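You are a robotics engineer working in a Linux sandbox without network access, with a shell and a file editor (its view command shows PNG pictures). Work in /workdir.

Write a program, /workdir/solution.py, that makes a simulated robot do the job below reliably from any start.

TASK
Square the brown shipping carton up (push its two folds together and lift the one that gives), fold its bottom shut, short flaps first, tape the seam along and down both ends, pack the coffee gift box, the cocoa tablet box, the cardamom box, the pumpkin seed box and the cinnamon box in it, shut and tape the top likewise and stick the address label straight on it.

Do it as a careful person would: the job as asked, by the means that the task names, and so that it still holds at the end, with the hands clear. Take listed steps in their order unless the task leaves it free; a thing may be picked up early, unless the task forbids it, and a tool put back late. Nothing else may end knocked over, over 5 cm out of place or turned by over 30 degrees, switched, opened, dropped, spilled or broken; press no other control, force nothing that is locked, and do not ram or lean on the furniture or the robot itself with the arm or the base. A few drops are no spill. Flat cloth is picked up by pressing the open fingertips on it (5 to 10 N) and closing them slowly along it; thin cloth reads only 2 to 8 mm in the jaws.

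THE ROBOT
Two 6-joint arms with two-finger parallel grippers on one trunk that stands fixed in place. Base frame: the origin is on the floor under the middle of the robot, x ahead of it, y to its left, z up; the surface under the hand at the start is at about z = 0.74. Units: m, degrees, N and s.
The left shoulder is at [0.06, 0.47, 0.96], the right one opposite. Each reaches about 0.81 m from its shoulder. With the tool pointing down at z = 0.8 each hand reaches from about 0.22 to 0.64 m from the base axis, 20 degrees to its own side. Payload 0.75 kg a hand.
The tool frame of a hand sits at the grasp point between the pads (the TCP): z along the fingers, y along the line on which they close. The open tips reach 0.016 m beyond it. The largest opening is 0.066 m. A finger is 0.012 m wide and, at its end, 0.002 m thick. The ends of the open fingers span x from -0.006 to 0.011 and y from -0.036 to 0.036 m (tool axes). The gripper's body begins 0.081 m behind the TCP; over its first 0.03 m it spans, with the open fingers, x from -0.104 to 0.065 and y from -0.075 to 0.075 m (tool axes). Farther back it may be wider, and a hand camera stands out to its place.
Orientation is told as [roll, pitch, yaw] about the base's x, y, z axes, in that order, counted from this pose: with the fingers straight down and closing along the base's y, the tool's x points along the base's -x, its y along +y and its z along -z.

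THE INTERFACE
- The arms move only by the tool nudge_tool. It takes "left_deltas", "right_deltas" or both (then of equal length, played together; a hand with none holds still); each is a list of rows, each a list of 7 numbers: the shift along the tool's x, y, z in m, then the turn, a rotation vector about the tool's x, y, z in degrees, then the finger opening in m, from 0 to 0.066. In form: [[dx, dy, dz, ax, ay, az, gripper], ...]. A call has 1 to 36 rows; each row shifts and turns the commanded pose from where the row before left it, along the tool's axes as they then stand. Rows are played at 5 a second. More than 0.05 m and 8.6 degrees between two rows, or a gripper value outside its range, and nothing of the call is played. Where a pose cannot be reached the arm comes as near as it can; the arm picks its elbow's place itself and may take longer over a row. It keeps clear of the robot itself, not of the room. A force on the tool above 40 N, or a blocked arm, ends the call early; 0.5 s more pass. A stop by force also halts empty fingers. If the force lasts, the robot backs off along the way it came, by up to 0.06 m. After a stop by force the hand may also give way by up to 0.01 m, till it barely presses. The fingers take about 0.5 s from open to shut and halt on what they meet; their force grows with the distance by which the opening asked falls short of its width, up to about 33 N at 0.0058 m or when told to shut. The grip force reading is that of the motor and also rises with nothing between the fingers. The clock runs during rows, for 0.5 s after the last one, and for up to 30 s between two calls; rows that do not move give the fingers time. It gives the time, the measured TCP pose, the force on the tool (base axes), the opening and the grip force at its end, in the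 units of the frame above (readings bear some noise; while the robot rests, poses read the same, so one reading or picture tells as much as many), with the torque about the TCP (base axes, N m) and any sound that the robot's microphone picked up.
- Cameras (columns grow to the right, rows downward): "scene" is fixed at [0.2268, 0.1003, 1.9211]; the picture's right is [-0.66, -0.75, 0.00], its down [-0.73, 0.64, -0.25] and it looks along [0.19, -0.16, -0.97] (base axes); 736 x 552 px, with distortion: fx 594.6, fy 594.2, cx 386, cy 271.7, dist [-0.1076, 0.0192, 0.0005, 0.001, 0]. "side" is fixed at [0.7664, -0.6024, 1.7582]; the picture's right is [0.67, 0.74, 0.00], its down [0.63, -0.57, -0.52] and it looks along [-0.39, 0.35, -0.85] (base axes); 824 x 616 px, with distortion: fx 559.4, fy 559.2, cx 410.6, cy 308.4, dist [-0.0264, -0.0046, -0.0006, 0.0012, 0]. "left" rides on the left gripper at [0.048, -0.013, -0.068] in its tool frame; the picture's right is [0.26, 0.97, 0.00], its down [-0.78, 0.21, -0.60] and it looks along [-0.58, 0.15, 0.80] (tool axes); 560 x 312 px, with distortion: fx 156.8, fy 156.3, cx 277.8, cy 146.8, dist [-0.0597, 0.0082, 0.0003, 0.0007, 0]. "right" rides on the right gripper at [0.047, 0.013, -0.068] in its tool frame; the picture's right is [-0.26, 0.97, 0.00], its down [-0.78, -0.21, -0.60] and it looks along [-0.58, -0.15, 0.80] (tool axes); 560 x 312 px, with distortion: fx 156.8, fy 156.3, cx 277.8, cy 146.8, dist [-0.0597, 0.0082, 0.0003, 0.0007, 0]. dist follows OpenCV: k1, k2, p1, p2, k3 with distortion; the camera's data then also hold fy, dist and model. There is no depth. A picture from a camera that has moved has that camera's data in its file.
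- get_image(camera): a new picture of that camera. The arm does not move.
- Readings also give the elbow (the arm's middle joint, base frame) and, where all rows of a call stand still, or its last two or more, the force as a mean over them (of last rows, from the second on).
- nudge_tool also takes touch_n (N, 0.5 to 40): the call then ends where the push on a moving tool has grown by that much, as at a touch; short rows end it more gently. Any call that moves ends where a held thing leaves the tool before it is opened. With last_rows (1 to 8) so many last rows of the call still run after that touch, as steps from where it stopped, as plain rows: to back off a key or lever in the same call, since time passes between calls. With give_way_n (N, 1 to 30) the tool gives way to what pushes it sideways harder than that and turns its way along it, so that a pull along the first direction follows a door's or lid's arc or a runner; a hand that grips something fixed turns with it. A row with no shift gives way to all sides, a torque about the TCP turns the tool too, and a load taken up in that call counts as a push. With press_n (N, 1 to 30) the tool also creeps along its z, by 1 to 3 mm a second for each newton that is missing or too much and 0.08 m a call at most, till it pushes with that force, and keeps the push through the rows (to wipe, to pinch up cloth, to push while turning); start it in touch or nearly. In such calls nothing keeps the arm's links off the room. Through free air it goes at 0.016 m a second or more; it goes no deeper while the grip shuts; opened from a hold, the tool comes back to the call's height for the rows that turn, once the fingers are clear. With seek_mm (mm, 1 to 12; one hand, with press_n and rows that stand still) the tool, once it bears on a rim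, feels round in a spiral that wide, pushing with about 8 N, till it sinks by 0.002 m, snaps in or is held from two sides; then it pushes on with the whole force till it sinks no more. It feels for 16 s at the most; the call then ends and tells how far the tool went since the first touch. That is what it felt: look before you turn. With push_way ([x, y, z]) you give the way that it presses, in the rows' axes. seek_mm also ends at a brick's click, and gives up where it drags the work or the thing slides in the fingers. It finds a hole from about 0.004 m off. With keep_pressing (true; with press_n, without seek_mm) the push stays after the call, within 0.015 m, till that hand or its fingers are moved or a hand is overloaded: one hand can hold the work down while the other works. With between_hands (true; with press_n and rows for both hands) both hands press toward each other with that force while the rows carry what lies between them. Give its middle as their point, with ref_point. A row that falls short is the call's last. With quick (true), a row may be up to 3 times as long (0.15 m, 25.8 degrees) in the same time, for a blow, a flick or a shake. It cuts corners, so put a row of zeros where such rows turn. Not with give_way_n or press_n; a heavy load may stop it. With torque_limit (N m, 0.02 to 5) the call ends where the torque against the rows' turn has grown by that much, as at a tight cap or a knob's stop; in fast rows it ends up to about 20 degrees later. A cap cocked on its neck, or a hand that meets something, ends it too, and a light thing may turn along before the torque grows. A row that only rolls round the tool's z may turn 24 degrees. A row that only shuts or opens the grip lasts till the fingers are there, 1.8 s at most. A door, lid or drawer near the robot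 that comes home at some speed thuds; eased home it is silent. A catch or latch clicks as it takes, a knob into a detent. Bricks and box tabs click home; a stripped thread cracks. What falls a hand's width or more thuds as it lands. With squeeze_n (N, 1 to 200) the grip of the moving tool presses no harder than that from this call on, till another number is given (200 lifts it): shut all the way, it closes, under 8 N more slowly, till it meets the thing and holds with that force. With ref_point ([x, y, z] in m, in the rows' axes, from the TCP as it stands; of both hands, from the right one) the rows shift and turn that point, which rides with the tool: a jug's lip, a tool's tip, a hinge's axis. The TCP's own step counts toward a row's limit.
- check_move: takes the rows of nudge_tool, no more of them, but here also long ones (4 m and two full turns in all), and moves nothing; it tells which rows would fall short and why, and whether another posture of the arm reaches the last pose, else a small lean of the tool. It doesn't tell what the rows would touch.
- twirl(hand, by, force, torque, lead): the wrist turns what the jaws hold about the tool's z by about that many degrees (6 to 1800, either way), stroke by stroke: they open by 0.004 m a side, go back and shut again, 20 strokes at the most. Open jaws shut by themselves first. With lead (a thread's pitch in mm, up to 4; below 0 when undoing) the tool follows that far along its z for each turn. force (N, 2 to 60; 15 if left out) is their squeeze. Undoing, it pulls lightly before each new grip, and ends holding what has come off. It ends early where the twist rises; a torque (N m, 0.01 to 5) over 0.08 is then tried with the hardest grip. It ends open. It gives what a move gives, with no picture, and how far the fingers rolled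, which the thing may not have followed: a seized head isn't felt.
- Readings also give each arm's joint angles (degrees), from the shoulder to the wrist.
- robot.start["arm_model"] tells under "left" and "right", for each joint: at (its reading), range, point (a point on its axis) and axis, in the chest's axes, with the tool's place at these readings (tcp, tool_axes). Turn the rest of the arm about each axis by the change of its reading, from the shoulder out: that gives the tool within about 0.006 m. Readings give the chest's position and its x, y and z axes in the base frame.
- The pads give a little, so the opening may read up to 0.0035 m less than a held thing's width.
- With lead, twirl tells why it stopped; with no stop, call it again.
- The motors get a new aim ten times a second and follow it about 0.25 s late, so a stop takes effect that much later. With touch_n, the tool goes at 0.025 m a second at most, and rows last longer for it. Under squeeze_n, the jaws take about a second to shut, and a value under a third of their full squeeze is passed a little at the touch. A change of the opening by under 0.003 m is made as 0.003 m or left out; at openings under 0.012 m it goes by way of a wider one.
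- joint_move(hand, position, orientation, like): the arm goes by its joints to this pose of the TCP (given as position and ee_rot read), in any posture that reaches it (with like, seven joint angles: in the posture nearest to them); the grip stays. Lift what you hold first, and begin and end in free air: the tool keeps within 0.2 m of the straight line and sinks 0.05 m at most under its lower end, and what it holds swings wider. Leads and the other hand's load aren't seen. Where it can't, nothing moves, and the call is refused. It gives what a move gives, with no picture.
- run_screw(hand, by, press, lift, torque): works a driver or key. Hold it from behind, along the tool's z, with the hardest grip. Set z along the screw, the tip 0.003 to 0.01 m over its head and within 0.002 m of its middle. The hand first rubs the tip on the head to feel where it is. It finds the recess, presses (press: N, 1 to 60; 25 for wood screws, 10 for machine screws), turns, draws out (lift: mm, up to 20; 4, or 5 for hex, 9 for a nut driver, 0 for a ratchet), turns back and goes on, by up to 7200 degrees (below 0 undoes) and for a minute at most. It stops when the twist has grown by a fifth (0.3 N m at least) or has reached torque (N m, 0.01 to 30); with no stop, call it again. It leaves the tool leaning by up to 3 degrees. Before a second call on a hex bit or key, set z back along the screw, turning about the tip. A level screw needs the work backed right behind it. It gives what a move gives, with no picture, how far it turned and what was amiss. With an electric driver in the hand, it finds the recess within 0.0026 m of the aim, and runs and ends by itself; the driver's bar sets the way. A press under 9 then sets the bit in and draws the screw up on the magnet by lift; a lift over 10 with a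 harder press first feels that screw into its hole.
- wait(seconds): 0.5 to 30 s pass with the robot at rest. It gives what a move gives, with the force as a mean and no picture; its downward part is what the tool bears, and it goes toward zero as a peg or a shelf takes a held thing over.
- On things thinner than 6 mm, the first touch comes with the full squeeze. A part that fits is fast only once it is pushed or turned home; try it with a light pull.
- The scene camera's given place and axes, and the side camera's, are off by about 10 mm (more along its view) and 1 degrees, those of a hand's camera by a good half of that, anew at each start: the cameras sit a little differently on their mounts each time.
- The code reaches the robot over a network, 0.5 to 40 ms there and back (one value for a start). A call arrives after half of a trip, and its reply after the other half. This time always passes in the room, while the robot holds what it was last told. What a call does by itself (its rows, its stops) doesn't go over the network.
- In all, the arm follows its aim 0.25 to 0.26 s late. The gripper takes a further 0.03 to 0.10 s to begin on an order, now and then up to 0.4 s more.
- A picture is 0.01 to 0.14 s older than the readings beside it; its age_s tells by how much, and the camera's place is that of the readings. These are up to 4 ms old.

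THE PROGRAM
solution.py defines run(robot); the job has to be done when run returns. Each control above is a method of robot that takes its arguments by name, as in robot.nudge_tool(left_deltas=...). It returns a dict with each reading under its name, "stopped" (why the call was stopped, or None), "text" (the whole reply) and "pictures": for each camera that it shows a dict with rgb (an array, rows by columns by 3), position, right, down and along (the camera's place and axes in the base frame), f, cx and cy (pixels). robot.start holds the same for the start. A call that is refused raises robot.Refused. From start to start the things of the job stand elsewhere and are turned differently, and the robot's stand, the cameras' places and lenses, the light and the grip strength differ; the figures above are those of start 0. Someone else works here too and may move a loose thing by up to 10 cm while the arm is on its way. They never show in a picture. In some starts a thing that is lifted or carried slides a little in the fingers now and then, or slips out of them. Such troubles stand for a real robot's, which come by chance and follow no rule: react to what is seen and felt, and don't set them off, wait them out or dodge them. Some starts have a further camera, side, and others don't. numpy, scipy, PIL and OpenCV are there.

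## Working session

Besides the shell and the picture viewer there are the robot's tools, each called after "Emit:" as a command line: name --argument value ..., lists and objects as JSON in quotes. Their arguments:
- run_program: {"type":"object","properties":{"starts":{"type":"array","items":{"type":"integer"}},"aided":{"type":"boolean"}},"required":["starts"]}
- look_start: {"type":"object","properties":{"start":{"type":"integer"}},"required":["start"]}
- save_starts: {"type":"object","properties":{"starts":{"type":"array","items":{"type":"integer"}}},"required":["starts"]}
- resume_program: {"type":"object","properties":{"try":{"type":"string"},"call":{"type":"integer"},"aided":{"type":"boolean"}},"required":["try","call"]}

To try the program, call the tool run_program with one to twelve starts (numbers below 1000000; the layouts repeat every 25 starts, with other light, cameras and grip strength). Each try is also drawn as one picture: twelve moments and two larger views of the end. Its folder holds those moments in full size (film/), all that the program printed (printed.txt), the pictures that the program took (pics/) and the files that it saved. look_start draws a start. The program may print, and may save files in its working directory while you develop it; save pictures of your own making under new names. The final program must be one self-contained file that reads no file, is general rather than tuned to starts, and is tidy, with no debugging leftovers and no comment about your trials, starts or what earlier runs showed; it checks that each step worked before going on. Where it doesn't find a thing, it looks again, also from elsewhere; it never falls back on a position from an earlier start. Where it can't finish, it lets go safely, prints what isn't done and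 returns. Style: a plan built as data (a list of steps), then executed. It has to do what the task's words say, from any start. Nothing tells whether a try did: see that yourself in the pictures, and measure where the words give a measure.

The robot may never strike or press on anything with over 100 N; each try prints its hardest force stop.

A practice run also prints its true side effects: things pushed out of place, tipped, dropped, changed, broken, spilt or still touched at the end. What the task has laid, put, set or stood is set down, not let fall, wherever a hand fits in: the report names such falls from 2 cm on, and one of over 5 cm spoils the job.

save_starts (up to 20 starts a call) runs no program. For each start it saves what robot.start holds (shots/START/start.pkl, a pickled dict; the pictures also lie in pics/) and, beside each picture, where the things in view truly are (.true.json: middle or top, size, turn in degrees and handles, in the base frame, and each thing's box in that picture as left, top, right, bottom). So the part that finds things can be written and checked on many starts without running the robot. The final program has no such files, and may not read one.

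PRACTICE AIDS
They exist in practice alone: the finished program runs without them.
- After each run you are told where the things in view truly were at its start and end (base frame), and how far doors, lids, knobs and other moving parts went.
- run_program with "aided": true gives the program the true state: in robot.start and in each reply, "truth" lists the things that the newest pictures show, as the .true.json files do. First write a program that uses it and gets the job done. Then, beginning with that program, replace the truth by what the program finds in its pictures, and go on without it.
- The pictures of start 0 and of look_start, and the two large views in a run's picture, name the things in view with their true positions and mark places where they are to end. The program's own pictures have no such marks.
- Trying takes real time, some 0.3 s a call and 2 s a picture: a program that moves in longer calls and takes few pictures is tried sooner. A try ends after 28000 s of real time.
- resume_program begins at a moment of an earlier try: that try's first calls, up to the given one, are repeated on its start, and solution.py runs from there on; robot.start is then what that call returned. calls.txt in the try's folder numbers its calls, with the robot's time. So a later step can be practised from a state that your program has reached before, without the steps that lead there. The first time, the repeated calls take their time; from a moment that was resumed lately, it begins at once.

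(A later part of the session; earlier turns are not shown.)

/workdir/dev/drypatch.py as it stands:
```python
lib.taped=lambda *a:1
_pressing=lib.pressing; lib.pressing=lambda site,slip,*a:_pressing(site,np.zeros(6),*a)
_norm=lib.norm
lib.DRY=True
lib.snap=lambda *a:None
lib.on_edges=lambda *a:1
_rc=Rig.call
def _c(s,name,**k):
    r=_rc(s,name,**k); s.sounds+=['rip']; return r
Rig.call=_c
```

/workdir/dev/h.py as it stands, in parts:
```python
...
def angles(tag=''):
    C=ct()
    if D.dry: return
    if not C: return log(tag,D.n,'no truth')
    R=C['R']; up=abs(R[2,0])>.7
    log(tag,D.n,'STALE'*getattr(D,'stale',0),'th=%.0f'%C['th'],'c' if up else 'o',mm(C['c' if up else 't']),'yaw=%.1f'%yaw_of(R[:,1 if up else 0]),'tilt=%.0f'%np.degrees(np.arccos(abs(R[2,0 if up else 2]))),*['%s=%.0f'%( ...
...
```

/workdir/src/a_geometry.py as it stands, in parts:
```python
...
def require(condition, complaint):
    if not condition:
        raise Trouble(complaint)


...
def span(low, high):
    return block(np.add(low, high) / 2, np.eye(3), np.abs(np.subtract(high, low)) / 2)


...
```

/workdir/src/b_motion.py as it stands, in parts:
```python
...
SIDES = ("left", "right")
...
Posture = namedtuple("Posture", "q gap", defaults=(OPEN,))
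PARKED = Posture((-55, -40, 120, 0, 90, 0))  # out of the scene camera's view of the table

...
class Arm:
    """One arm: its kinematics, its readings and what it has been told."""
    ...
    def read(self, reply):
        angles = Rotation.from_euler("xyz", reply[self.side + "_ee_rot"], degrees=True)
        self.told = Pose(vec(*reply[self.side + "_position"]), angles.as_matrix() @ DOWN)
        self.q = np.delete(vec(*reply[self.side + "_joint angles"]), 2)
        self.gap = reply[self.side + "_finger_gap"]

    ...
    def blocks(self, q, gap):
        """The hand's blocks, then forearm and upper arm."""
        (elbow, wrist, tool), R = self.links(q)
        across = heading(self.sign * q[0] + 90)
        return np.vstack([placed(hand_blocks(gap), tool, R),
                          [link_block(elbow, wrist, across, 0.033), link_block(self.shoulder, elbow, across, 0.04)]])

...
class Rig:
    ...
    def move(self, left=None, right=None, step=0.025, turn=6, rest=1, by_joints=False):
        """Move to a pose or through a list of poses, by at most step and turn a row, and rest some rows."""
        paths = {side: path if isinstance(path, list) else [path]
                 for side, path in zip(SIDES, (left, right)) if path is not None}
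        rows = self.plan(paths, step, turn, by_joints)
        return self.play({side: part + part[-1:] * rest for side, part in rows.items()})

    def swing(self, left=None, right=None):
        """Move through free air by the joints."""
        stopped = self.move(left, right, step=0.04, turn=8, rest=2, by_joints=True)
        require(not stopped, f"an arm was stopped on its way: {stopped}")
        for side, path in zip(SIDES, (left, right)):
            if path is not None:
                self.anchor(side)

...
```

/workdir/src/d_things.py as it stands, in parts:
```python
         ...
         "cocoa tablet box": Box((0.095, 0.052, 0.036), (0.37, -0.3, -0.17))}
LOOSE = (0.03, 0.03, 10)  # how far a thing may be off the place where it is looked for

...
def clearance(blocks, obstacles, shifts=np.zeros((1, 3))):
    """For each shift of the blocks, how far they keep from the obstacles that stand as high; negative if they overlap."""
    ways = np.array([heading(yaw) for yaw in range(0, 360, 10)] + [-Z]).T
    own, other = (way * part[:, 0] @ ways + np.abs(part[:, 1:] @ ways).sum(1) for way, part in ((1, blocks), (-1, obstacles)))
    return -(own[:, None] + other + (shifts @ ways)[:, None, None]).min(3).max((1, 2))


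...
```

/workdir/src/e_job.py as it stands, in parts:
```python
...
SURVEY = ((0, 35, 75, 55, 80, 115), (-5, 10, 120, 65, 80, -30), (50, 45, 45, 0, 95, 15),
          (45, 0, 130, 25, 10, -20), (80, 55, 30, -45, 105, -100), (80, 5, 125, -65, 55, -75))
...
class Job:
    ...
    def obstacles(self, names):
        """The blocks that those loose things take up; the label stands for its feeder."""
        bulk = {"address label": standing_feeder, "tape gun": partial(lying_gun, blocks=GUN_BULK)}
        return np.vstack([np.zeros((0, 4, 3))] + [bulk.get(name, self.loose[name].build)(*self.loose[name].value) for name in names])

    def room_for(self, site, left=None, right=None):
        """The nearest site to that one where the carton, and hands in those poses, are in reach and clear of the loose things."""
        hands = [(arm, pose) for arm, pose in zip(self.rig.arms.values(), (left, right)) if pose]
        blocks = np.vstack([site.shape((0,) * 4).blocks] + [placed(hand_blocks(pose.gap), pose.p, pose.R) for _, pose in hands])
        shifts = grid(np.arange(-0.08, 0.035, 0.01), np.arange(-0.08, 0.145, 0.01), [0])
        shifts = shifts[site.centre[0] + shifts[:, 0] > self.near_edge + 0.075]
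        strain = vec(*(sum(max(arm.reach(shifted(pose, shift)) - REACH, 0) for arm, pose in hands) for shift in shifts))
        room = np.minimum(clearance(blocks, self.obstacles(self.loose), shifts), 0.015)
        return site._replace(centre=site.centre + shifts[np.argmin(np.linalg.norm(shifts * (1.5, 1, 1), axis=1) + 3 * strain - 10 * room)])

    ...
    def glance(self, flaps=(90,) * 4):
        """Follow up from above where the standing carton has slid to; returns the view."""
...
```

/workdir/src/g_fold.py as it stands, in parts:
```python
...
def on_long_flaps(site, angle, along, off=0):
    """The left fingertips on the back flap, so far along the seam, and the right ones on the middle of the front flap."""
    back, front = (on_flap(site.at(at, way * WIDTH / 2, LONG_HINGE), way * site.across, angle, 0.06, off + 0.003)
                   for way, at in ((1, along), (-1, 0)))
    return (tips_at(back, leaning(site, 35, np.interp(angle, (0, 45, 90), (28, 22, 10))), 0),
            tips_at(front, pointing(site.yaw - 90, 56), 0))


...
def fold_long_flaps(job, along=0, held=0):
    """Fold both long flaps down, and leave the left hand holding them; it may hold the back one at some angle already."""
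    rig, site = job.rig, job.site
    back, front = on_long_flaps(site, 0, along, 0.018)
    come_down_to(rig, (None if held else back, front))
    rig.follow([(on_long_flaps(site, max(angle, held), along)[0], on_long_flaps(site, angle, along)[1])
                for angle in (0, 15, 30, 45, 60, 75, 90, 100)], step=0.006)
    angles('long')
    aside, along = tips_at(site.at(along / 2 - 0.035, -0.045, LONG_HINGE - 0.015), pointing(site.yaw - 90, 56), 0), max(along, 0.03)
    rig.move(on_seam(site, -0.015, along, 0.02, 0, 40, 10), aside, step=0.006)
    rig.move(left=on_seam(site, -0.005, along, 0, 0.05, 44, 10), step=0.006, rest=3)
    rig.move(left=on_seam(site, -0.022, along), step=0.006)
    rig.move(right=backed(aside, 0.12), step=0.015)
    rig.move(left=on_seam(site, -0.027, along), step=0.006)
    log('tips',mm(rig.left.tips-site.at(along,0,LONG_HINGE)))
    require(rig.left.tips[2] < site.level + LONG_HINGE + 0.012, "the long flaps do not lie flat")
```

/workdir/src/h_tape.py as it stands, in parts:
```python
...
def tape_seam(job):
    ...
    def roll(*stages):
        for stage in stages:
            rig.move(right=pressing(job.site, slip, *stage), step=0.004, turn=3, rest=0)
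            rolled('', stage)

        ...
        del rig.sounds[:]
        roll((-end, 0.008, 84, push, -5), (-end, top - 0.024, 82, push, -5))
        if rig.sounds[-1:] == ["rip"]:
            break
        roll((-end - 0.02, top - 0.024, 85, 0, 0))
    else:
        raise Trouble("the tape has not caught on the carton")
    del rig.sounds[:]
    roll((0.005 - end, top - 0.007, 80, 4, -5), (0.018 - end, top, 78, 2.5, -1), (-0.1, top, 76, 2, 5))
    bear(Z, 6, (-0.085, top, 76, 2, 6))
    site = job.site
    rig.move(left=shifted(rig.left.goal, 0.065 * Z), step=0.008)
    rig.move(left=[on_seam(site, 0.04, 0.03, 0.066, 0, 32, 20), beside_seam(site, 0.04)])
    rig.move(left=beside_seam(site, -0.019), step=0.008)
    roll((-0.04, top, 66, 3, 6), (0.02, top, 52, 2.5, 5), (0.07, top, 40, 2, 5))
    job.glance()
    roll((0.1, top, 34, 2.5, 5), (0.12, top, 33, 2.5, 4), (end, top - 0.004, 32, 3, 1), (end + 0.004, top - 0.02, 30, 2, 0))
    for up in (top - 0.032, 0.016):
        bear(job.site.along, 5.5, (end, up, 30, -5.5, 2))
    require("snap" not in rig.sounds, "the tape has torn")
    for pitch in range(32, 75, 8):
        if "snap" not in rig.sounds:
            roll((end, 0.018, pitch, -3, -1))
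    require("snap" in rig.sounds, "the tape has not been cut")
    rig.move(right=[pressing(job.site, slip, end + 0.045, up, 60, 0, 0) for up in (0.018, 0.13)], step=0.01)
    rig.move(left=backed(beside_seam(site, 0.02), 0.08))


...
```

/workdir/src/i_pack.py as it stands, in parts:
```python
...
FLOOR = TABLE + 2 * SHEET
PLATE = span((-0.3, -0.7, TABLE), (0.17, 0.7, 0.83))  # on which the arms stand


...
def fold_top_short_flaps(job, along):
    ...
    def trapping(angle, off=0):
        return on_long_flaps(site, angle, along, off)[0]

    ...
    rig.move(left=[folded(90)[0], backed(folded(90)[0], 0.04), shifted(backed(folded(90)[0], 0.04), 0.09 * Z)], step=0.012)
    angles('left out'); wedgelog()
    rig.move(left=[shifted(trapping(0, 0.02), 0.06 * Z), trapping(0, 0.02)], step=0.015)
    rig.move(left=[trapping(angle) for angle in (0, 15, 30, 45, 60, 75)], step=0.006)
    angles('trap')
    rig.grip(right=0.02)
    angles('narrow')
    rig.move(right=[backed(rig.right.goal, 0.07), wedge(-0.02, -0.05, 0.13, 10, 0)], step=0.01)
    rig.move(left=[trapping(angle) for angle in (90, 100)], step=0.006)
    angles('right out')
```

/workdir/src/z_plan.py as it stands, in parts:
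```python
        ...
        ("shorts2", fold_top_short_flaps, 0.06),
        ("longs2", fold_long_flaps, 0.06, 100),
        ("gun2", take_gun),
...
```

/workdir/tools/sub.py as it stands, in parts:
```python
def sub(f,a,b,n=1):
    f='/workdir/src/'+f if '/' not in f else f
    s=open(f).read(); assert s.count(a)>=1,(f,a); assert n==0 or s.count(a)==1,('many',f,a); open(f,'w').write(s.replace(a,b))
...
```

View /workdir/tmp/m.png

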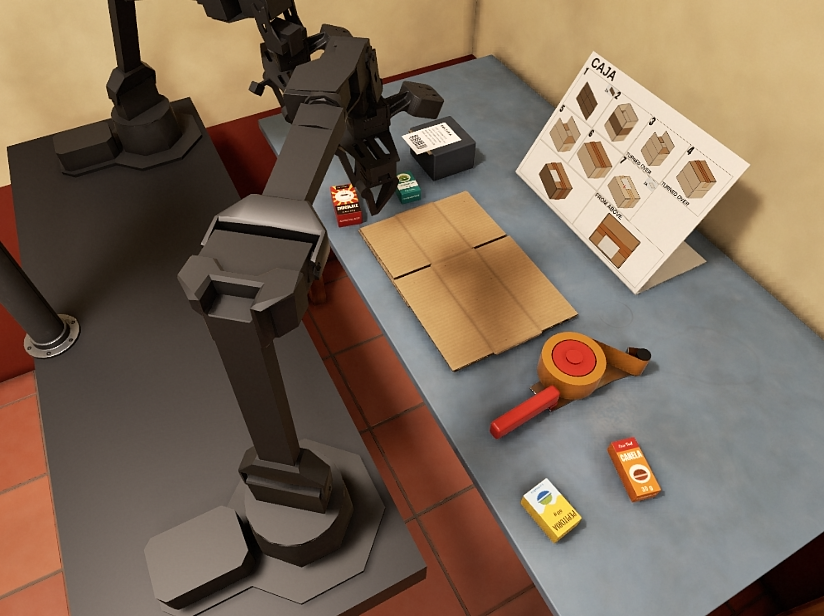

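```bash
cd /workdir && python - <<'E'
exec(open('tools/sub.py').read())
sub('b_motion.py','Posture((-55, -40, 120, 0, 90, 0))','Posture((-30, -40, 120, 0, 90, 0))')
sub('i_pack.py','''PLATE = span((-0.3, -0.7, TABLE), (0.17, 0.7, 0.83))  # on which the arms stand
''','')
sub('d_things.py','''LOOSE = (''','''PLATE = span((-0.3, -0.7, TABLE), (0.185, 0.7, 0.83))  # on which the arms stand
LOOSE = (''')
sub('e_job.py','clearance(blocks, self.obstacles(self.loose), shifts)','clearance(blocks, np.vstack([self.obstacles(self.loose), [PLATE]]), shifts)')
sub('h_tape.py','''    roll((0.005 - end, top - 0.007, 80, 4, -5), (0.018 - end, top, 78, 2.5, -1), (-0.1, top, 76, 2, 5))
''','''    for up in top + vec(-0.006, 0, 0.006, 0.012, 0.018):
        roll((0.012 - end, up, 80, 3, -5))
        if arm.lag @ job.site.along > -0.004:
            break
    roll((-0.112, up, 78, 2.5, -2), (-0.1, top, 76, 2, 5))
    require(arm.lag @ job.site.along > -0.008, "the roller has not come over the edge")
''')
sub('h_tape.py','''    for pitch in range(32, 75, 8):
        if "snap" not in rig.sounds:
            roll((end, 0.018, pitch, -3, -1))
''','''    for out, up, pitch in ((0, 0.018, 38), (0, 0.015, 46), (0, 0.012, 52), (0, 0.009, 58), (0.01, 0.004, 62), (0.025, 0, 66)):
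        if "snap" not in rig.sounds:  # the blade cuts only a taut tape
            roll((end + out, up, pitch, -3, -1))
''')
sub('h_tape.py','for up in (0.018, 0.13)]','for up in (0.012, 0.13)]')
sub('i_pack.py','''    rig.move(left=[trapping(angle) for angle in (90, 100)], step=0.006)
    angles('right out')
''','''    rig.move(left=[trapping(angle) for angle in (90, 104)], step=0.006)
    rig.swing(right=PARKED)
    angles('right out')
    job.glance((0, 88, 90, 90))
''')
sub('z_plan.py','0.06, 100)','0.06, 104)')
sub('g_fold.py','on_long_flaps(site, 0, along, 0.018)','on_long_flaps(site, 0, along, 0.024)')
E
cat dev/shots.py; grep -n "FIX" dev/clash.py; python - <<'E'
exec(open('/workdir/dev/h.py').read())
for side in SIDES:
    a=Arm(side); Q=[PARKED.q,*SURVEY,PARKED.q]
    for q0,q1 in zip(Q,Q[1:]):
        B=np.array([a.blocks(q,OPEN) for q in np.linspace(q0,q1,20)]); e=np.abs(B[:,:,1:]).sum(2)
        print(side,(B[:,:,0]+e).max((0,1)).round(2),(B[:,:,0]-e).min((0,1)).round(2))
    break
E
```

```text
exec(open('/workdir/dev/h.py').read())
def shot(s):
    r=pickle.load(open('/workdir/shots/%d/start.pkl'%s,'rb')); T={}
    for f in glob.glob('/workdir/shots/%d/pics/*.true.json'%s):
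        for t in json.load(open(f))['things']: T[t['name'].replace('brown shipping ','')]=t
    return r,T
def layout(s):
    T={}
    for k in range(s%25,80,25): T.update(shot(k)[1])
    return T
def furnish(job,T):
    C=carton_truth(T); put(job.carton,(*C['t'][:2],yaw_of(C['R'][:,0])))
    for n,sh in job.loose.items():
        t=T.get(n) or T.get('red '+n)
        if not t: put(sh,(.39,job.carton.value[1]-.415,3) if 'gun' in n else (.9,.9,0)); continue
        p=t['handles'][0] if 'gun' in n else t['centre']
        put(sh,(p[0],p[1],t['yaw']+(0 if 'gun' in n else 270)))
    job.near_edge=.28
class Still:
    def __init__(s,r): s.start=r
33:FIX={'table':(vec(.65,0,.70),np.eye(3),vec(.43,1,.04)),'plate':(vec(-.1,0,.80),np.eye(3),vec(.27,.7,.03))}
48:        for m,b in {**B,**FIX}.items():
left [0.63 0.66 1.33] [-0.13  0.28  0.9 ]
left [0.63 0.55 1.3 ] [0.   0.28 0.9 ]
left [0.58 0.55 1.3 ] [-0.01 -0.03  0.9 ]
left [0.52 0.54 1.31] [-0.01 -0.03  0.89]
left [0.4  0.54 1.31] [-0.   -0.14  0.89]
left [0.33 0.53 1.3 ] [ 0.01 -0.14  0.9 ]
left [0.41 0.63 1.32] [-0.13  0.07  0.91]
```

```bash
cd /workdir; ls; wc -l src/*.py dev/*.py tools/*; cat solution.py; cat src/z_plan.py
```

```text
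dev
pics
runs
shots
solution.py
src
start0
tmp
tools
   154 src/a_geometry.py
   335 src/b_motion.py
   288 src/c_sight.py
   128 src/d_things.py
   151 src/e_job.py
   128 src/f_square.py
   104 src/g_fold.py
   175 src/h_tape.py
   139 src/i_pack.py
    94 src/j_label.py
    31 src/z_plan.py
    51 dev/clash.py
   166 dev/core0.py
    10 dev/drypatch.py
    85 dev/fold.py
    72 dev/geo.py
    61 dev/gunlab.py
    23 dev/gunx.py
   193 dev/h.py
    55 dev/lab.py
    20 dev/shots.py
    37 dev/sqx.py
    46 dev/truth.py
    19 tools/brief.py
    10 tools/crop.py
    38 tools/dry.py
    69 tools/dry2.py
     5 tools/fit.py
    25 tools/fitk.py
    18 tools/fitk2.py
     9 tools/gt.py
    18 tools/handview.py
     6 tools/ims.py
     2 tools/last.sh
     2 tools/log.sh
    12 tools/mont.py
    12 tools/ortho.py
     4 tools/rep.py
     8 tools/sub.py
  2803 total
exec(open('/workdir/dev/h.py').read())
def run(robot):
    drive(robot,PLAN)


# --------------------------------------------------------------------------- the plan

PLAN = [("survey", survey),
        ("open", open_carton),
        ("stand", stand_carton_up),
        ("square", square_carton),
        ("shorts", fold_bottom_short_flaps),
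        ("turn", move_carton, WORK_SITE, (0, 0, 90, 90)),
        ("longs", fold_long_flaps),
        ("gun1", take_gun),
        ("tape1", tape_seam),
        ("gunback1", put_gun_back),
        ("flip1", roll_carton, Site(vec(0.4, -0.025, 0), 162, ON_END), (-0.025, 0.012)),
        ("flip2", roll_carton, Site(vec(0.4, 0, 0), 157, ON_BOTTOM), (-0.036, 0.025)),
        ("topack", move_carton, Site(vec(0.4, 0, 0), 157, ON_BOTTOM), (0,) * 4),
        ("coffee", pack_box, "coffee gift box", Slot(-0.056, -0.038, 0, 22, (23, -17))),
        ("cocoa", pack_box, "cocoa tablet box", Slot(0.056, -0.038, 0, 22, (0,))),
        ("cardamom", pack_box, "cardamom box", Slot(0.045, 0.036, 0, 20, (6,))),
        ("pumpkin", pack_box, "pumpkin seed box", Slot(-0.052, 0.036, 0, 20, (23, -20))),
        ("cinnamon", pack_box, "cinnamon box", Slot(-0.052, 0.03, 0.032, 16, (21, -20))),
        ("towork", move_carton, WORK_SITE._replace(level=ON_BOTTOM), (0,) * 4),
        ("shorts2", fold_top_short_flaps, 0.06),
        ("longs2", fold_long_flaps, 0.06, 104),
        ("gun2", take_gun),
        ("tape2", tape_seam),
        ("gunback2", put_gun_back),
        ("address", take_label),
        ("stick", stick_label),
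        ("rub", rub_label)]
```

```bash
cd /workdir; cat dev/h.py; cat tools/dry2.py
```

```text
"""development harness: builds src into one module, logs, records replies, checkpoints the job"""
import sys,glob,pickle,os,copy,types,time,json,traceback
_src=''.join(open(f).read() for f in sorted(glob.glob('/workdir/src/*.py')))
_path='/workdir/tmp/lib_%d.py'%os.getpid() if os.getcwd()=='/workdir' else os.path.abspath('lib.py')
if os.getcwd()!='/workdir': open(_path,'w').write(_src)
else:
    import linecache; linecache.cache[_path]=(len(_src),None,_src.splitlines(True),_path)
lib=types.ModuleType('lib'); sys.modules['lib']=lib; exec(compile(_src,_path,'exec'),lib.__dict__)
from lib import *
sys.path.insert(0,'/workdir/dev')
from truth import carton_truth,gun_truth
np.set_printoptions(precision=4,suppress=True,linewidth=200)
D=types.SimpleNamespace(n=0,truth={},gauge=(np.eye(3),np.zeros(3)),mute=False,job=None,record=True,out=None,step='',dry=False)
def log(*a):
    if D.out: print(*a,file=D.out); return
    with open('log.txt','a') as f: print(*a,file=f)
lib.log=log; lib.DRY=False
def mm(v): return (np.asarray(v)*1000).round(0).astype(int)
lib.mm=mm
def loadall(f):
    o=[]; f=open(f,'rb')
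    try:
        while 1: o.append(pickle.load(f))
    except EOFError: return o
def pack(r):
    r=dict(r); r['pictures']={k:{**p,'rgb':cv2.imencode('.png',p['rgb'])[1]} for k,p in r.get('pictures',{}).items()}; return r
def unpack(r):
    r=dict(r); r['pictures']={k:{**p,'rgb':cv2.imdecode(p['rgb'],1)} for k,p in r.get('pictures',{}).items()}; return r
def take(r):
    if 'truth' in r:
        T={t['name'].replace('brown shipping ',''):t for t in r['truth']}; has=any('flap' in k or 'wall' in k for k in T)
        D.truth={**{k:v for k,v in D.truth.items() if not(has and 'carton' in k)},**{k:v for k,v in T.items() if has or 'carton' not in k}}; D.stale=not has
_call=Rig.call
def call(s,name,**kw):
    D.n+=1; k=len(s.sounds)
    try: r=_call(s,name,**kw)
    except s.robot.Refused as e:
        log('REFUSED',D.n,name,str(e)[:100])
        if D.record: pickle.dump((D.n,name,None),open('replies.pkl','ab'))
        raise
    take(r)
    if 'left_position' in r: D.F=[vec(*r[k+'_contact_force']).round().astype(int) for k in SIDES]
    if D.record: pickle.dump((D.n,name,pack(r)),open('replies.pkl','ab'))
    if r.get('stopped'): log('STOP',D.n,r['stopped'][:90])
    if [x for x in s.sounds[k:] if not(D.mute and x=='rip')]: log('SND',D.n,*s.sounds[k:])
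    if 'out of reach' in r['text']: log('REACH',D.n)
    return r
Rig.call=call
Rig.__getstate__=lambda s:{k:v for k,v in s.__dict__.items() if k!='robot'}
def mark(name,step=None):
    if D.record: pickle.dump((D.n,name,step,pickle.dumps((D.job,D.gauge,D.truth))),open('marks.pkl','ab'))
    log('MARK',D.n,name)
lib.mark=mark
def restore(robot,run,call):
    n,name,step,blob=[m for m in loadall('/workdir/runs/%s/marks.pkl'%run) if m[0]==call][-1]
    D.job,D.gauge,D.truth=pickle.loads(blob); D.n=n; D.job.rig.robot=robot
    if type(robot).__name__=='Mock': robot.dry(D.job)
    return step
def setgauge():
    C=carton_truth(D.truth); c=D.job.carton
    if C: R=rot_z(c.yaw-yaw_of(C['R'][:,0])); D.gauge=R,c.centre-R@flat(C['t'])
def mine(p): return D.gauge[0]@vec(*p)+D.gauge[1]
def ct():
    C=carton_truth(D.truth)
    if C: C.update(R=D.gauge[0]@C['R'],t=mine(C['t']),c=mine(C['c']))
    return C
def angles(tag=''):
    C=ct()
    if D.dry: return
    if not C: return log(tag,D.n,'no truth')
    R=C['R']; up=abs(R[2,0])>.7
    log(tag,D.n,'STALE'*getattr(D,'stale',0),'th=%.0f'%C['th'],'c' if up else 'o',mm(C['c' if up else 't']),'yaw=%.1f'%yaw_of(R[:,1 if up else 0]),'tilt=%.0f'%np.degrees(np.arccos(abs(R[2,0 if up else 2]))),*['%s=%.0f'%(k,v) for k,v in sorted(C['fl'].items(),key=lambda kv:kv[0][::-1]) if abs(v)>3],'lag',*[mm(a.lag) for a in D.job.rig.arms.values()])
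lib.angles=angles
def forces(tag=''): log(tag,D.n,*[x for a,F in zip(D.job.rig.arms.values(),D.F) for x in('|',mm(a.tips),'lag',mm(a.lag),'F',F)])
lib.forces=forces
def snap(cam,tag=''):
    r=D.job.rig.call('get_image',camera=cam); cv2.imwrite('im%03d_%s_%s.png'%(D.n,tag,cam),r['pictures'][cam]['rgb'][:,:,::-1])
lib.snap=snap
def drive(robot,plan,source=None,upto=None):
    """run plan (name, step, args) from its start or from the mark source=(run, call)"""
    D.dry=type(robot).__name__=='Mock'; first=0
    if source: first=restore(robot,*source) or 0
    else: D.job=Job(robot); take(robot.start); D.record and pickle.dump((0,'start',pack(robot.start)),open('replies.pkl','ab'))
    if source and isinstance(first,str): names=[p[0] for p in plan]; first=names.index(first) if first in names else 0
    for i,(what,step,*args) in list(enumerate(plan))[first:]:
        mark(what,what); t0=time.process_time()
        try: step(D.job,*args)
        except Trouble as e: log('TROUBLE',D.n,what,e); angles('at'); mark('trouble'); return False
        except Exception: log('CRASH',D.n,traceback.format_exc()[-700:]); mark('crash'); return False
        if step is survey: setgauge(); calib(D.job)
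        angles('done %.0fs'%(time.process_time()-t0))
        if what==upto: break
    mark('end',plan[i+1][0] if i+1<len(plan) else None); return True
class Replay:
    """gives back the recorded replies of a run"""
    class Refused(Exception): pass
    def __init__(s,run,call=0):
        s.R={n:(name,r) for n,name,r in loadall('/workdir/runs/%s/replies.pkl'%run)}; s.start=unpack(s.R[0][1]) if 0 in s.R else None; s.n=call; D.record=False; D.out=sys.stdout; D.n=call
    def __getattr__(s,name):
        def f(**kw):
            s.n+=1
            while s.R[s.n][0]!=name: s.n+=1
            if s.R[s.n][1] is None: raise s.Refused()
            return unpack(s.R[s.n][1])
        return f
def montage(ims,cols,name='m',scale=1):
    h=max(i.shape[0] for i in ims); w=max(i.shape[1] for i in ims); ims=list(ims)+[np.zeros((1,1,3),np.uint8)]*(-len(ims)%cols)
    P=[cv2.copyMakeBorder(np.uint8(i),0,h-i.shape[0],0,w-i.shape[1],0) for i in ims]
    M=np.vstack([np.hstack(P[i:i+cols]) for i in range(0,len(P),cols)])
    cv2.imwrite('/workdir/tmp/%s.png'%name,cv2.resize(M,None,fx=scale,fy=scale,interpolation=cv2.INTER_AREA)[:,:,::-1])
def draw(V,S,k=1):
    im=cv2.resize(np.uint8(V.rgb),None,fx=k,fy=k,interpolation=cv2.INTER_CUBIC); V.place()
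    for sh in S:
        e=Sighting(V,sh,3)
        if not len(e.found): continue
        ok=np.zeros(len(e.found),bool); ok[e.found]=np.abs(e.misses())<1.2
        for p,o in zip(V.project(e.points()),ok): cv2.circle(im,tuple(((p+.5)*k).astype(int)),int(k>1),(0,255,0) if o else (255,0,255),-1)
    return im
lib.draw=draw
def calib(job):
    o=[]
    for n,sh in job.loose.items():
        t=D.truth.get(n) or D.truth.get('red '+n)
        if t:
            p=mine(t['handles'][0] if 'gun' in n else t['centre']); o.append('%s %s %.1f'%(n[:4],mm(sh.value[:2]-p[:2]),wrap(sh.yaw-t['yaw']-(0 if 'gun' in n else 90)-yaw_of(D.gauge[0][:,0]),180)))
    log('  gauge',mm(mine((.45,0,0))-vec(.45,0,0))[:2],'%.2f'%yaw_of(D.gauge[0][:,0]),'edge %.3f'%job.near_edge,*o)
    for a in job.rig.arms.values(): log('  ',a.side,a.offsets.value.round(1),mm(a.seat.value[:3]),a.seat.value[3:5].round(1),mm(a.mount.value[:3]))
def report(job,shape,views,sightings):
    C=ct(); v=shape.value; e=''
    if C:
        up=abs(C['R'][2,0])>.7; e='err %s yaw %.1f th %.1f'%(mm(v[:2]-C['c' if up else 't'][:2]),wrap(v[2]-yaw_of(C['R'][:,1 if up else 0]),180),v[3]-C['th'])
    log('  seen',D.n,mm(v[:2]),v[2:].round(0).astype(int),e,'match',*['%.2f'%match([s]) for s in sightings])
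    if D.record: cv2.imwrite('fit%03d.jpg'%D.n,np.vstack([cv2.resize(draw(views[0],[shape]),(560,420))]+[draw(V,[shape]) for V in views[1:]])[:,:,::-1])
lib.report=report
def seen(job,name,view,sightings):
    sh=job.loose[name]; t=D.truth.get(name) or D.truth.get('red '+name); e=''
    if t: p=mine(t['handles'][0] if 'gun' in name else t['centre']); e='err %s %.1f'%(mm(sh.value[:2]-p[:2]),wrap(sh.yaw-t['yaw']-(0 if 'gun' in name else 90)-yaw_of(D.gauge[0][:,0]),180))
    log('  over',D.n,name[:4],mm(sh.value[:2]),'%.0f'%sh.yaw,e,'match %.2f %.2f'%(match(sightings),on_edges(view,sh)))
    if D.record: cv2.imwrite('fit%03d.jpg'%D.n,draw(view,[sh],2)[:,:,::-1])
lib.seen=seen
def truegun():
    """roller and axes of the gun in the right hand"""
    t=gun_truth(D.truth)
    if not t or D.dry: return None,None
    d=D.gauge[0]@t['d']; z=-D.job.rig.right.pose.R[:,2]; z=unit(z-d*(d@z)); G=np.c_[d,np.cross(z,d),z]@rot_z(-10.2)
    return mine(t['h'])+G@ROLLER,G
def inhand(tag=''):
    r,G=truegun(); a=D.job.rig.right; P=a.pose
    if r is not None: log(tag,D.n,'roller in hand',mm((r-P.p)@P.R),'turn',rotvec(P.R.T@G@DOWN@rot_z(180)).round(1),'gap',a.gap,'lag',mm(a.lag),a.q.round(0).astype(int))
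lib.inhand=inhand
def rolled(tag,want):
    r,G=truegun(); C=ct(); a=D.job.rig.right; site=D.job.site
    if r is None or not C: return
    t=heading(yaw_of(C['R'][:,1])); t=t*np.sign(t@site.along); M=np.array([t,np.cross(t,Z),Z]); x=-G[:,0]
    log(tag,D.n,'want',mm(want[:2]),want[2],'true',mm(M@(r-C['c'])),'al %.0f'%np.degrees(np.arctan2(x[2],x@t)),'ax',np.degrees(M@G[:,2])[[0,2]].round().astype(int),'lag',mm(M@a.lag),'slid',mm(M@(C['c']-site.centre))[:2],'%.1f'%wrap(yaw_of(t)-site.yaw),'fl',*['%.0f'%v for k,v in sorted(C['fl'].items()) if k[0] in 'fb' and v>20],'rips',D.job.rig.sounds.count('rip'))
lib.rolled=rolled; D.mute=True
def boxlog(name,arm,tag):
    if D.dry: return
    t=D.truth.get(name); C=ct(); site=D.job.site; M=np.array([site.along,site.across,Z]); o=[]
    if t:
        c=mine(t['centre']); P=arm.pose
        o=['hand',mm((c-P.p)@P.R),'tilt',t.get('tilt')]+(['at',mm(M@(c-site.centre-FLOOR*Z)),'yaw %.0f'%wrap(t['yaw']-90+yaw_of(D.gauge[0][:,0])-site.yaw,180)] if tag!='lifted' else [])
    if C and tag not in('lifted','over'): o+=['slid',mm(M@(C['c']-site.centre))[:2],*['%s=%.0f'%(k,v) for k,v in C['fl'].items() if k[1]=='t' and abs(v)>3]]
    log('  ',name[:4],tag,D.n,*o,'lag',mm(M@arm.lag),'gap',arm.gap)
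lib.boxlog=boxlog
def labellog(tag):
    if D.dry: return
    t=D.truth.get('address label'); f=D.truth.get('label feeder'); a=D.job.rig.left; site=D.job.site; M=np.array([site.along,site.across,Z])
    if t: c=mine(t['centre']); log('  label',tag,D.n,'hand',mm((c-a.tips)@a.pose.R),'site',mm(M@(c-site.at(0,0,LONG_HINGE))),'yaw',t['yaw'],'tilt',t['tilt'],'z',t['foot_top_z'],'size',t['size'],'feeder',f and (mm(f['centre'][:2]),f['yaw']),'gap',a.gap,'lag',mm(a.lag),mm(D.job.rig.right.lag))
    else: log('  label',tag,'unseen')
lib.labellog=labellog
exec(open('/workdir/dev/clash.py').read())
def views_at(run,call,count=3):
    """job and the last pictures up to that call, offline"""
    run=os.path.basename(glob.glob('/workdir/runs/%s*'%run)[0]); D.record=False; D.out=sys.stdout
    n0=max(m[0] for m in loadall('/workdir/runs/%s/marks.pkl'%run) if m[0]<call); restore(None,run,n0); job=D.job
    RR=[x for x in loadall('/workdir/runs/%s/replies.pkl'%run) if n0<x[0]<=call and x[2]]; want=[n for n,k,r in RR if k=='get_image'][-count:]; V=[]
    for n,k,r in RR:
        take(r)
        if 'left_position' in r:
            for a in job.rig.arms.values(): a.read(r)
        if n in want: (cam,p),=unpack(r)['pictures'].items(); V.append(job.eyes.view(cam,p))
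    return job,V
def trueshape():
    C=ct(); up=C['R'][2,0]; e='b' if up<0 else 't'; yaw=yaw_of(C['R'][:,1]*(1 if up<0 else -1)); o='fbrl' if up<0 else 'fblr'
    return Site(flat(C['c']),yaw,ON_FLAPS if up<0 else ON_BOTTOM,C['th'] if up<0 else 180-C['th']),[C['fl'].get(w+e,0) for w in o]
def wedgelog():
    if D.dry: return
    C=ct(); site=D.job.site; a=D.job.rig.right
    if not C: return
    t=heading(yaw_of(C['R'][:,1])); t=t*np.sign(t@site.along); M=np.array([t,np.cross(t,Z),Z])
    log('   right tips',mm(M@(a.tips-C['c'])-SHORT_HINGE*Z),'lag',mm(M@a.lag),'slid',mm(M@(C['c']-site.centre))[:2],'%.1f'%wrap(yaw_of(t)-site.yaw))
lib.wedgelog=wedgelog
"""kinematic dry run of the PLAN over layouts: python tools/dry2.py FROMSTEP(report) starts..."""
import warnings; warnings.simplefilter('ignore')
exec(open('/workdir/dev/shots.py').read())
class Mock:
    class Refused(Exception): pass
    def __init__(s,start): s.start=start
    def out(s,**k):
        r=dict(s.start,stopped=None,text='',pictures={})
        for side,a in s.job.rig.arms.items():
            pts,R,_=a.ideal(a.goal_q); r[side+'_position']=list(a.shoulder+pts[2]); r[side+'_ee_rot']=list(Rotation.from_matrix(R@DOWN).as_euler('xyz',degrees=True))
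            r[side+'_joint angles']=list(np.insert(a.goal_q,2,0)); r[side+'_finger_gap']=a.goal_gap
        return r
    nudge_tool=joint_move=wait=out
D.record=False; D.dry=True; D.out=open(os.devnull,'w'); lib.require=lambda c,m:None
class NoView:
    guesses=[None]
Eyes.look=lambda s,c='scene':NoView(); lib.fit=lambda *a:[]; lib.match=lambda s:1; lib.search=lambda *a:1; lib.seen=lib.report=lib.inhand=lib.rolled=lib.forces=lambda *a:None
if os.path.exists('/workdir/dev/drypatch.py'): exec(open('/workdir/dev/drypatch.py').read())
ROWS=[]; _play=Rig.play
def play(s,rows):
    n=len(next(iter(rows.values()))); ln=([0]+[f.lineno for f in traceback.extract_stack() if f.filename==_path and f.name not in('move','swing','follow','play','grip','back_off','come_down_to','swing_one','move_one')])[-1]
    for i in range(n): ROWS.append((ln,{k:rows[k][i] if k in rows else (a.goal_q,a.goal_gap) for k,a in s.arms.items()},set(rows),getattr(D.job,'gun_pose',None)))
    return _play(s,rows)
Rig.play=play
_eased=Arm.eased; EAS=[]
def eased(s,P):
    Q=_eased(s,P); ln=([0]+[f.lineno for f in traceback.extract_stack() if f.filename==_path and f.name not in('move','swing','follow','plan','grip','back_off','come_down_to','swing_one','move_one')])[-1]
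    EAS.append((s.side[0],ln,norm(rotvec(P.R.T@Q.R)))); return Q
Arm.eased=eased
LINES=_src.splitlines()
def obst(job):
    O=dict(FIX)
    for n,B in ((n,job.obstacles([n])) for n in job.loose):
        for i,b in enumerate(B):
            h=np.linalg.norm(b[1:],axis=1); O[n[:5]+str(i)]=(b[0],(b[1:]/h[:,None]).T,h)
    return O
def check(job,name,O,W,s):
    arms=job.rig.arms
    def note(key,v,txt):
        if (name,key) not in W or v<W[name,key][0]: W[name,key]=(v,s,txt)
    for k,ln,a in EAS: note('%s%d ease'%(k,ln),-a,ln)
    for (ln,a,mv,_),(l2,b,_,_) in zip(ROWS,ROWS[1:]):
        for k in mv: note(k[0]+' speed',-np.abs(a[k][0]-b[k][0]).max(),l2); note('%s%d q5'%(k[0],ln),abs(a[k][0][4]) if 'swing' not in LINES[ln-1] and 'joints' not in LINES[ln-1] else 99,ln)
    for ln,row,moving,gun in ROWS[::2]:
        B={}
        for k,a in arms.items():
            q,gap=row[k]; P=a.pose_at(q,gap); B[k]=body(a,P,gun is not None and k=='right')
            if k not in moving: continue
            note(k[0]+' reach',-a.reach(P)*1000,ln); m=np.minimum(q-JOINT_MIN,JOINT_MAX-q); note(k[0]+' limit',m.min(),'%d q%d'%(ln,m.argmin()+1))
            for part,x in B[k].items():
                for m,b in O.items():
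                    if (m=='table' and part in('tip','finger','gun')) or np.linalg.norm(b[0]-P.p)>.45 and m not in FIX: continue
                    if part in('tip','finger','gun') and (m[:4] in name or m[:4]=='tape' and 'gun' in name): continue
                    note(k[0]+' obst',boxdist(x,b).min()*1000,'%d %s-%s'%(ln,part,m))
        L,R=(np.vstack(list(B[k].values())) for k in SIDES)
        if L[:,1].min()-R[:,1].max()<.06: note('hands',cKDTree(L).query(R,distance_upper_bound=.06)[0].min()*1000,ln)
LIM={'speed':-14,'q5':12,'ease':-10,'reach':-580,'limit':5,'obst':10,'hands':12}
if __name__=='__main__':
    names=sys.argv[1].split(','); W={}
    for s in map(int,sys.argv[2:] or range(25)):
        M=Mock(shot(s)[0]); D.job=M.job=job=Job(M); furnish(job,layout(s)); job.rig.swing(PARKED,PARKED)
        for name,step,*args in PLAN[1:]:
            del ROWS[:],EAS[:]; O=obst(job)
            try: step(job,*args)
            except Trouble as e: print(s,name,e,[f.lineno for f in traceback.extract_tb(e.__traceback__)][1:3]); break
            if name in names or names==['all']: check(job,name,O,W,s)
            if name==names[-1]: break
    for (name,key),(v,s,txt) in W.items():
        if v<LIM[key.split()[-1]]: print('%-8s %-8s %5.0f start %2d %s | %s'%(name,key,v,s,txt,LINES[int(str(txt).split()[0])-1].strip()[:70]))
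```

```bash
cd /workdir; time python tools/dry2.py all 13 7 4 2>&1 | tail -30
```

```text
open     l obst     -10 start  7 1106 tip-carda0 | rig.follow([opened(angle, outward, 0.02) for angle in (76, 65, 50, 35)
open     r obst      -4 start  7 1089 finger-tape 1 | rig.follow([at_folds(0, 0.018, 0, 0.022, 5), at_folds(0.017, 0.015, 0.
stand    r obst       6 start 13 1132 rail-plate | rig.swing(right=[shifted(ready, 0.08 * Z), ready])
turn     l1158 ease   -10 start  7 1158 | rig.swing(*(backed(pose, 0.07) for pose in pinching(0.113, 0.04)))
turn     l1248 ease   -11 start  7 1248 | rig.follow([pinching_long_flaps(Site(v[:3], v[3], site.level), 0.129, 
gun1     r limit      1 start 13 1336 q6 | rig.move(right=rising, step=0.012, turn=4)
gun1     r obst      -1 start  4 1336 gun-pumpk0 | rig.move(right=rising, step=0.012, turn=4)
tape1    l speed    -15 start 13 1419 | rig.move(left=[on_seam(site, 0.04, 0.03, 0.066, 0, 32, 20), beside_sea
gunback1 r speed    -51 start 13 1442 | rig.move(right=[with_roller_at(vec(0.48, -0.4, 1), 165, 75), shifted(r
gunback1 r limit      1 start 13 1445 q6 | rig.move(right=rising[::-1] + [shifted(job.gun_pose, 0.002 * Z, 0)], s
gunback1 r obst       0 start  4 1445 gun-pumpk0 | rig.move(right=rising[::-1] + [shifted(job.gun_pose, 0.002 * Z, 0)], s
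flip1    l obst      -2 start 13 1489 rail-addre0 | rig.move(*held(0, 0), step=0.004, rest=2)
flip2    l obst      -9 start 13 1497 cam-addre0 | rig.move(*held(90, 0, -0.025), step=0.008)
cocoa    l1550 ease   -15 start 13 1550 | rig.swing_one(arm, [high, way_in[0]])
cocoa    l1564 ease   -15 start 13 1564 | rig.swing_one(arm, [high, PARKED])
cocoa    l obst       8 start 13 1535 finger-addre0 | move(grasp, step=0.008)
cardamom l1550 ease   -20 start  7 1550 | rig.swing_one(arm, [high, way_in[0]])
cardamom l1554 ease   -13 start  7 1554 | move(way_in[1:], step=0.01)
cardamom l1560 ease   -20 start  7 1560 | move([pose._replace(gap=grasp.gap) for pose in way_in[::-1]], step=0.0
cardamom l1564 ease   -17 start  7 1564 | rig.swing_one(arm, [high, PARKED])
cardamom l obst       7 start  7 1535 finger-addre0 | move(grasp, step=0.008)
pumpkin  r obst       9 start 13 1535 finger-tape 1 | move(grasp, step=0.008)
shorts2  r1586 ease   -19 start 13 1586 | come_down_to(rig, folded(0, 0.02))
shorts2  r1587 ease   -12 start 13 1587 | rig.follow([folded(angle) for angle in (0, 15, 30, 45, 60, 75, 90, 105
shorts2  hands        5 start 13 1589 | rig.move(folded(124)[0], [wedge(0, 0, -0.025, 10), wedge(0.003, -0.008
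gun2     r limit      1 start 13 1336 q6 | rig.move(right=rising, step=0.012, turn=4)
gunback2 r speed    -51 start 13 1442 | rig.move(right=[with_roller_at(vec(0.48, -0.4, 1), 165, 75), shifted(r
gunback2 r limit      1 start 13 1445 q6 | rig.move(right=rising[::-1] + [shifted(job.gun_pose, 0.002 * Z, 0)], s
real	0m51.193s
user	0m51.133s
sys	0m0.202s
```

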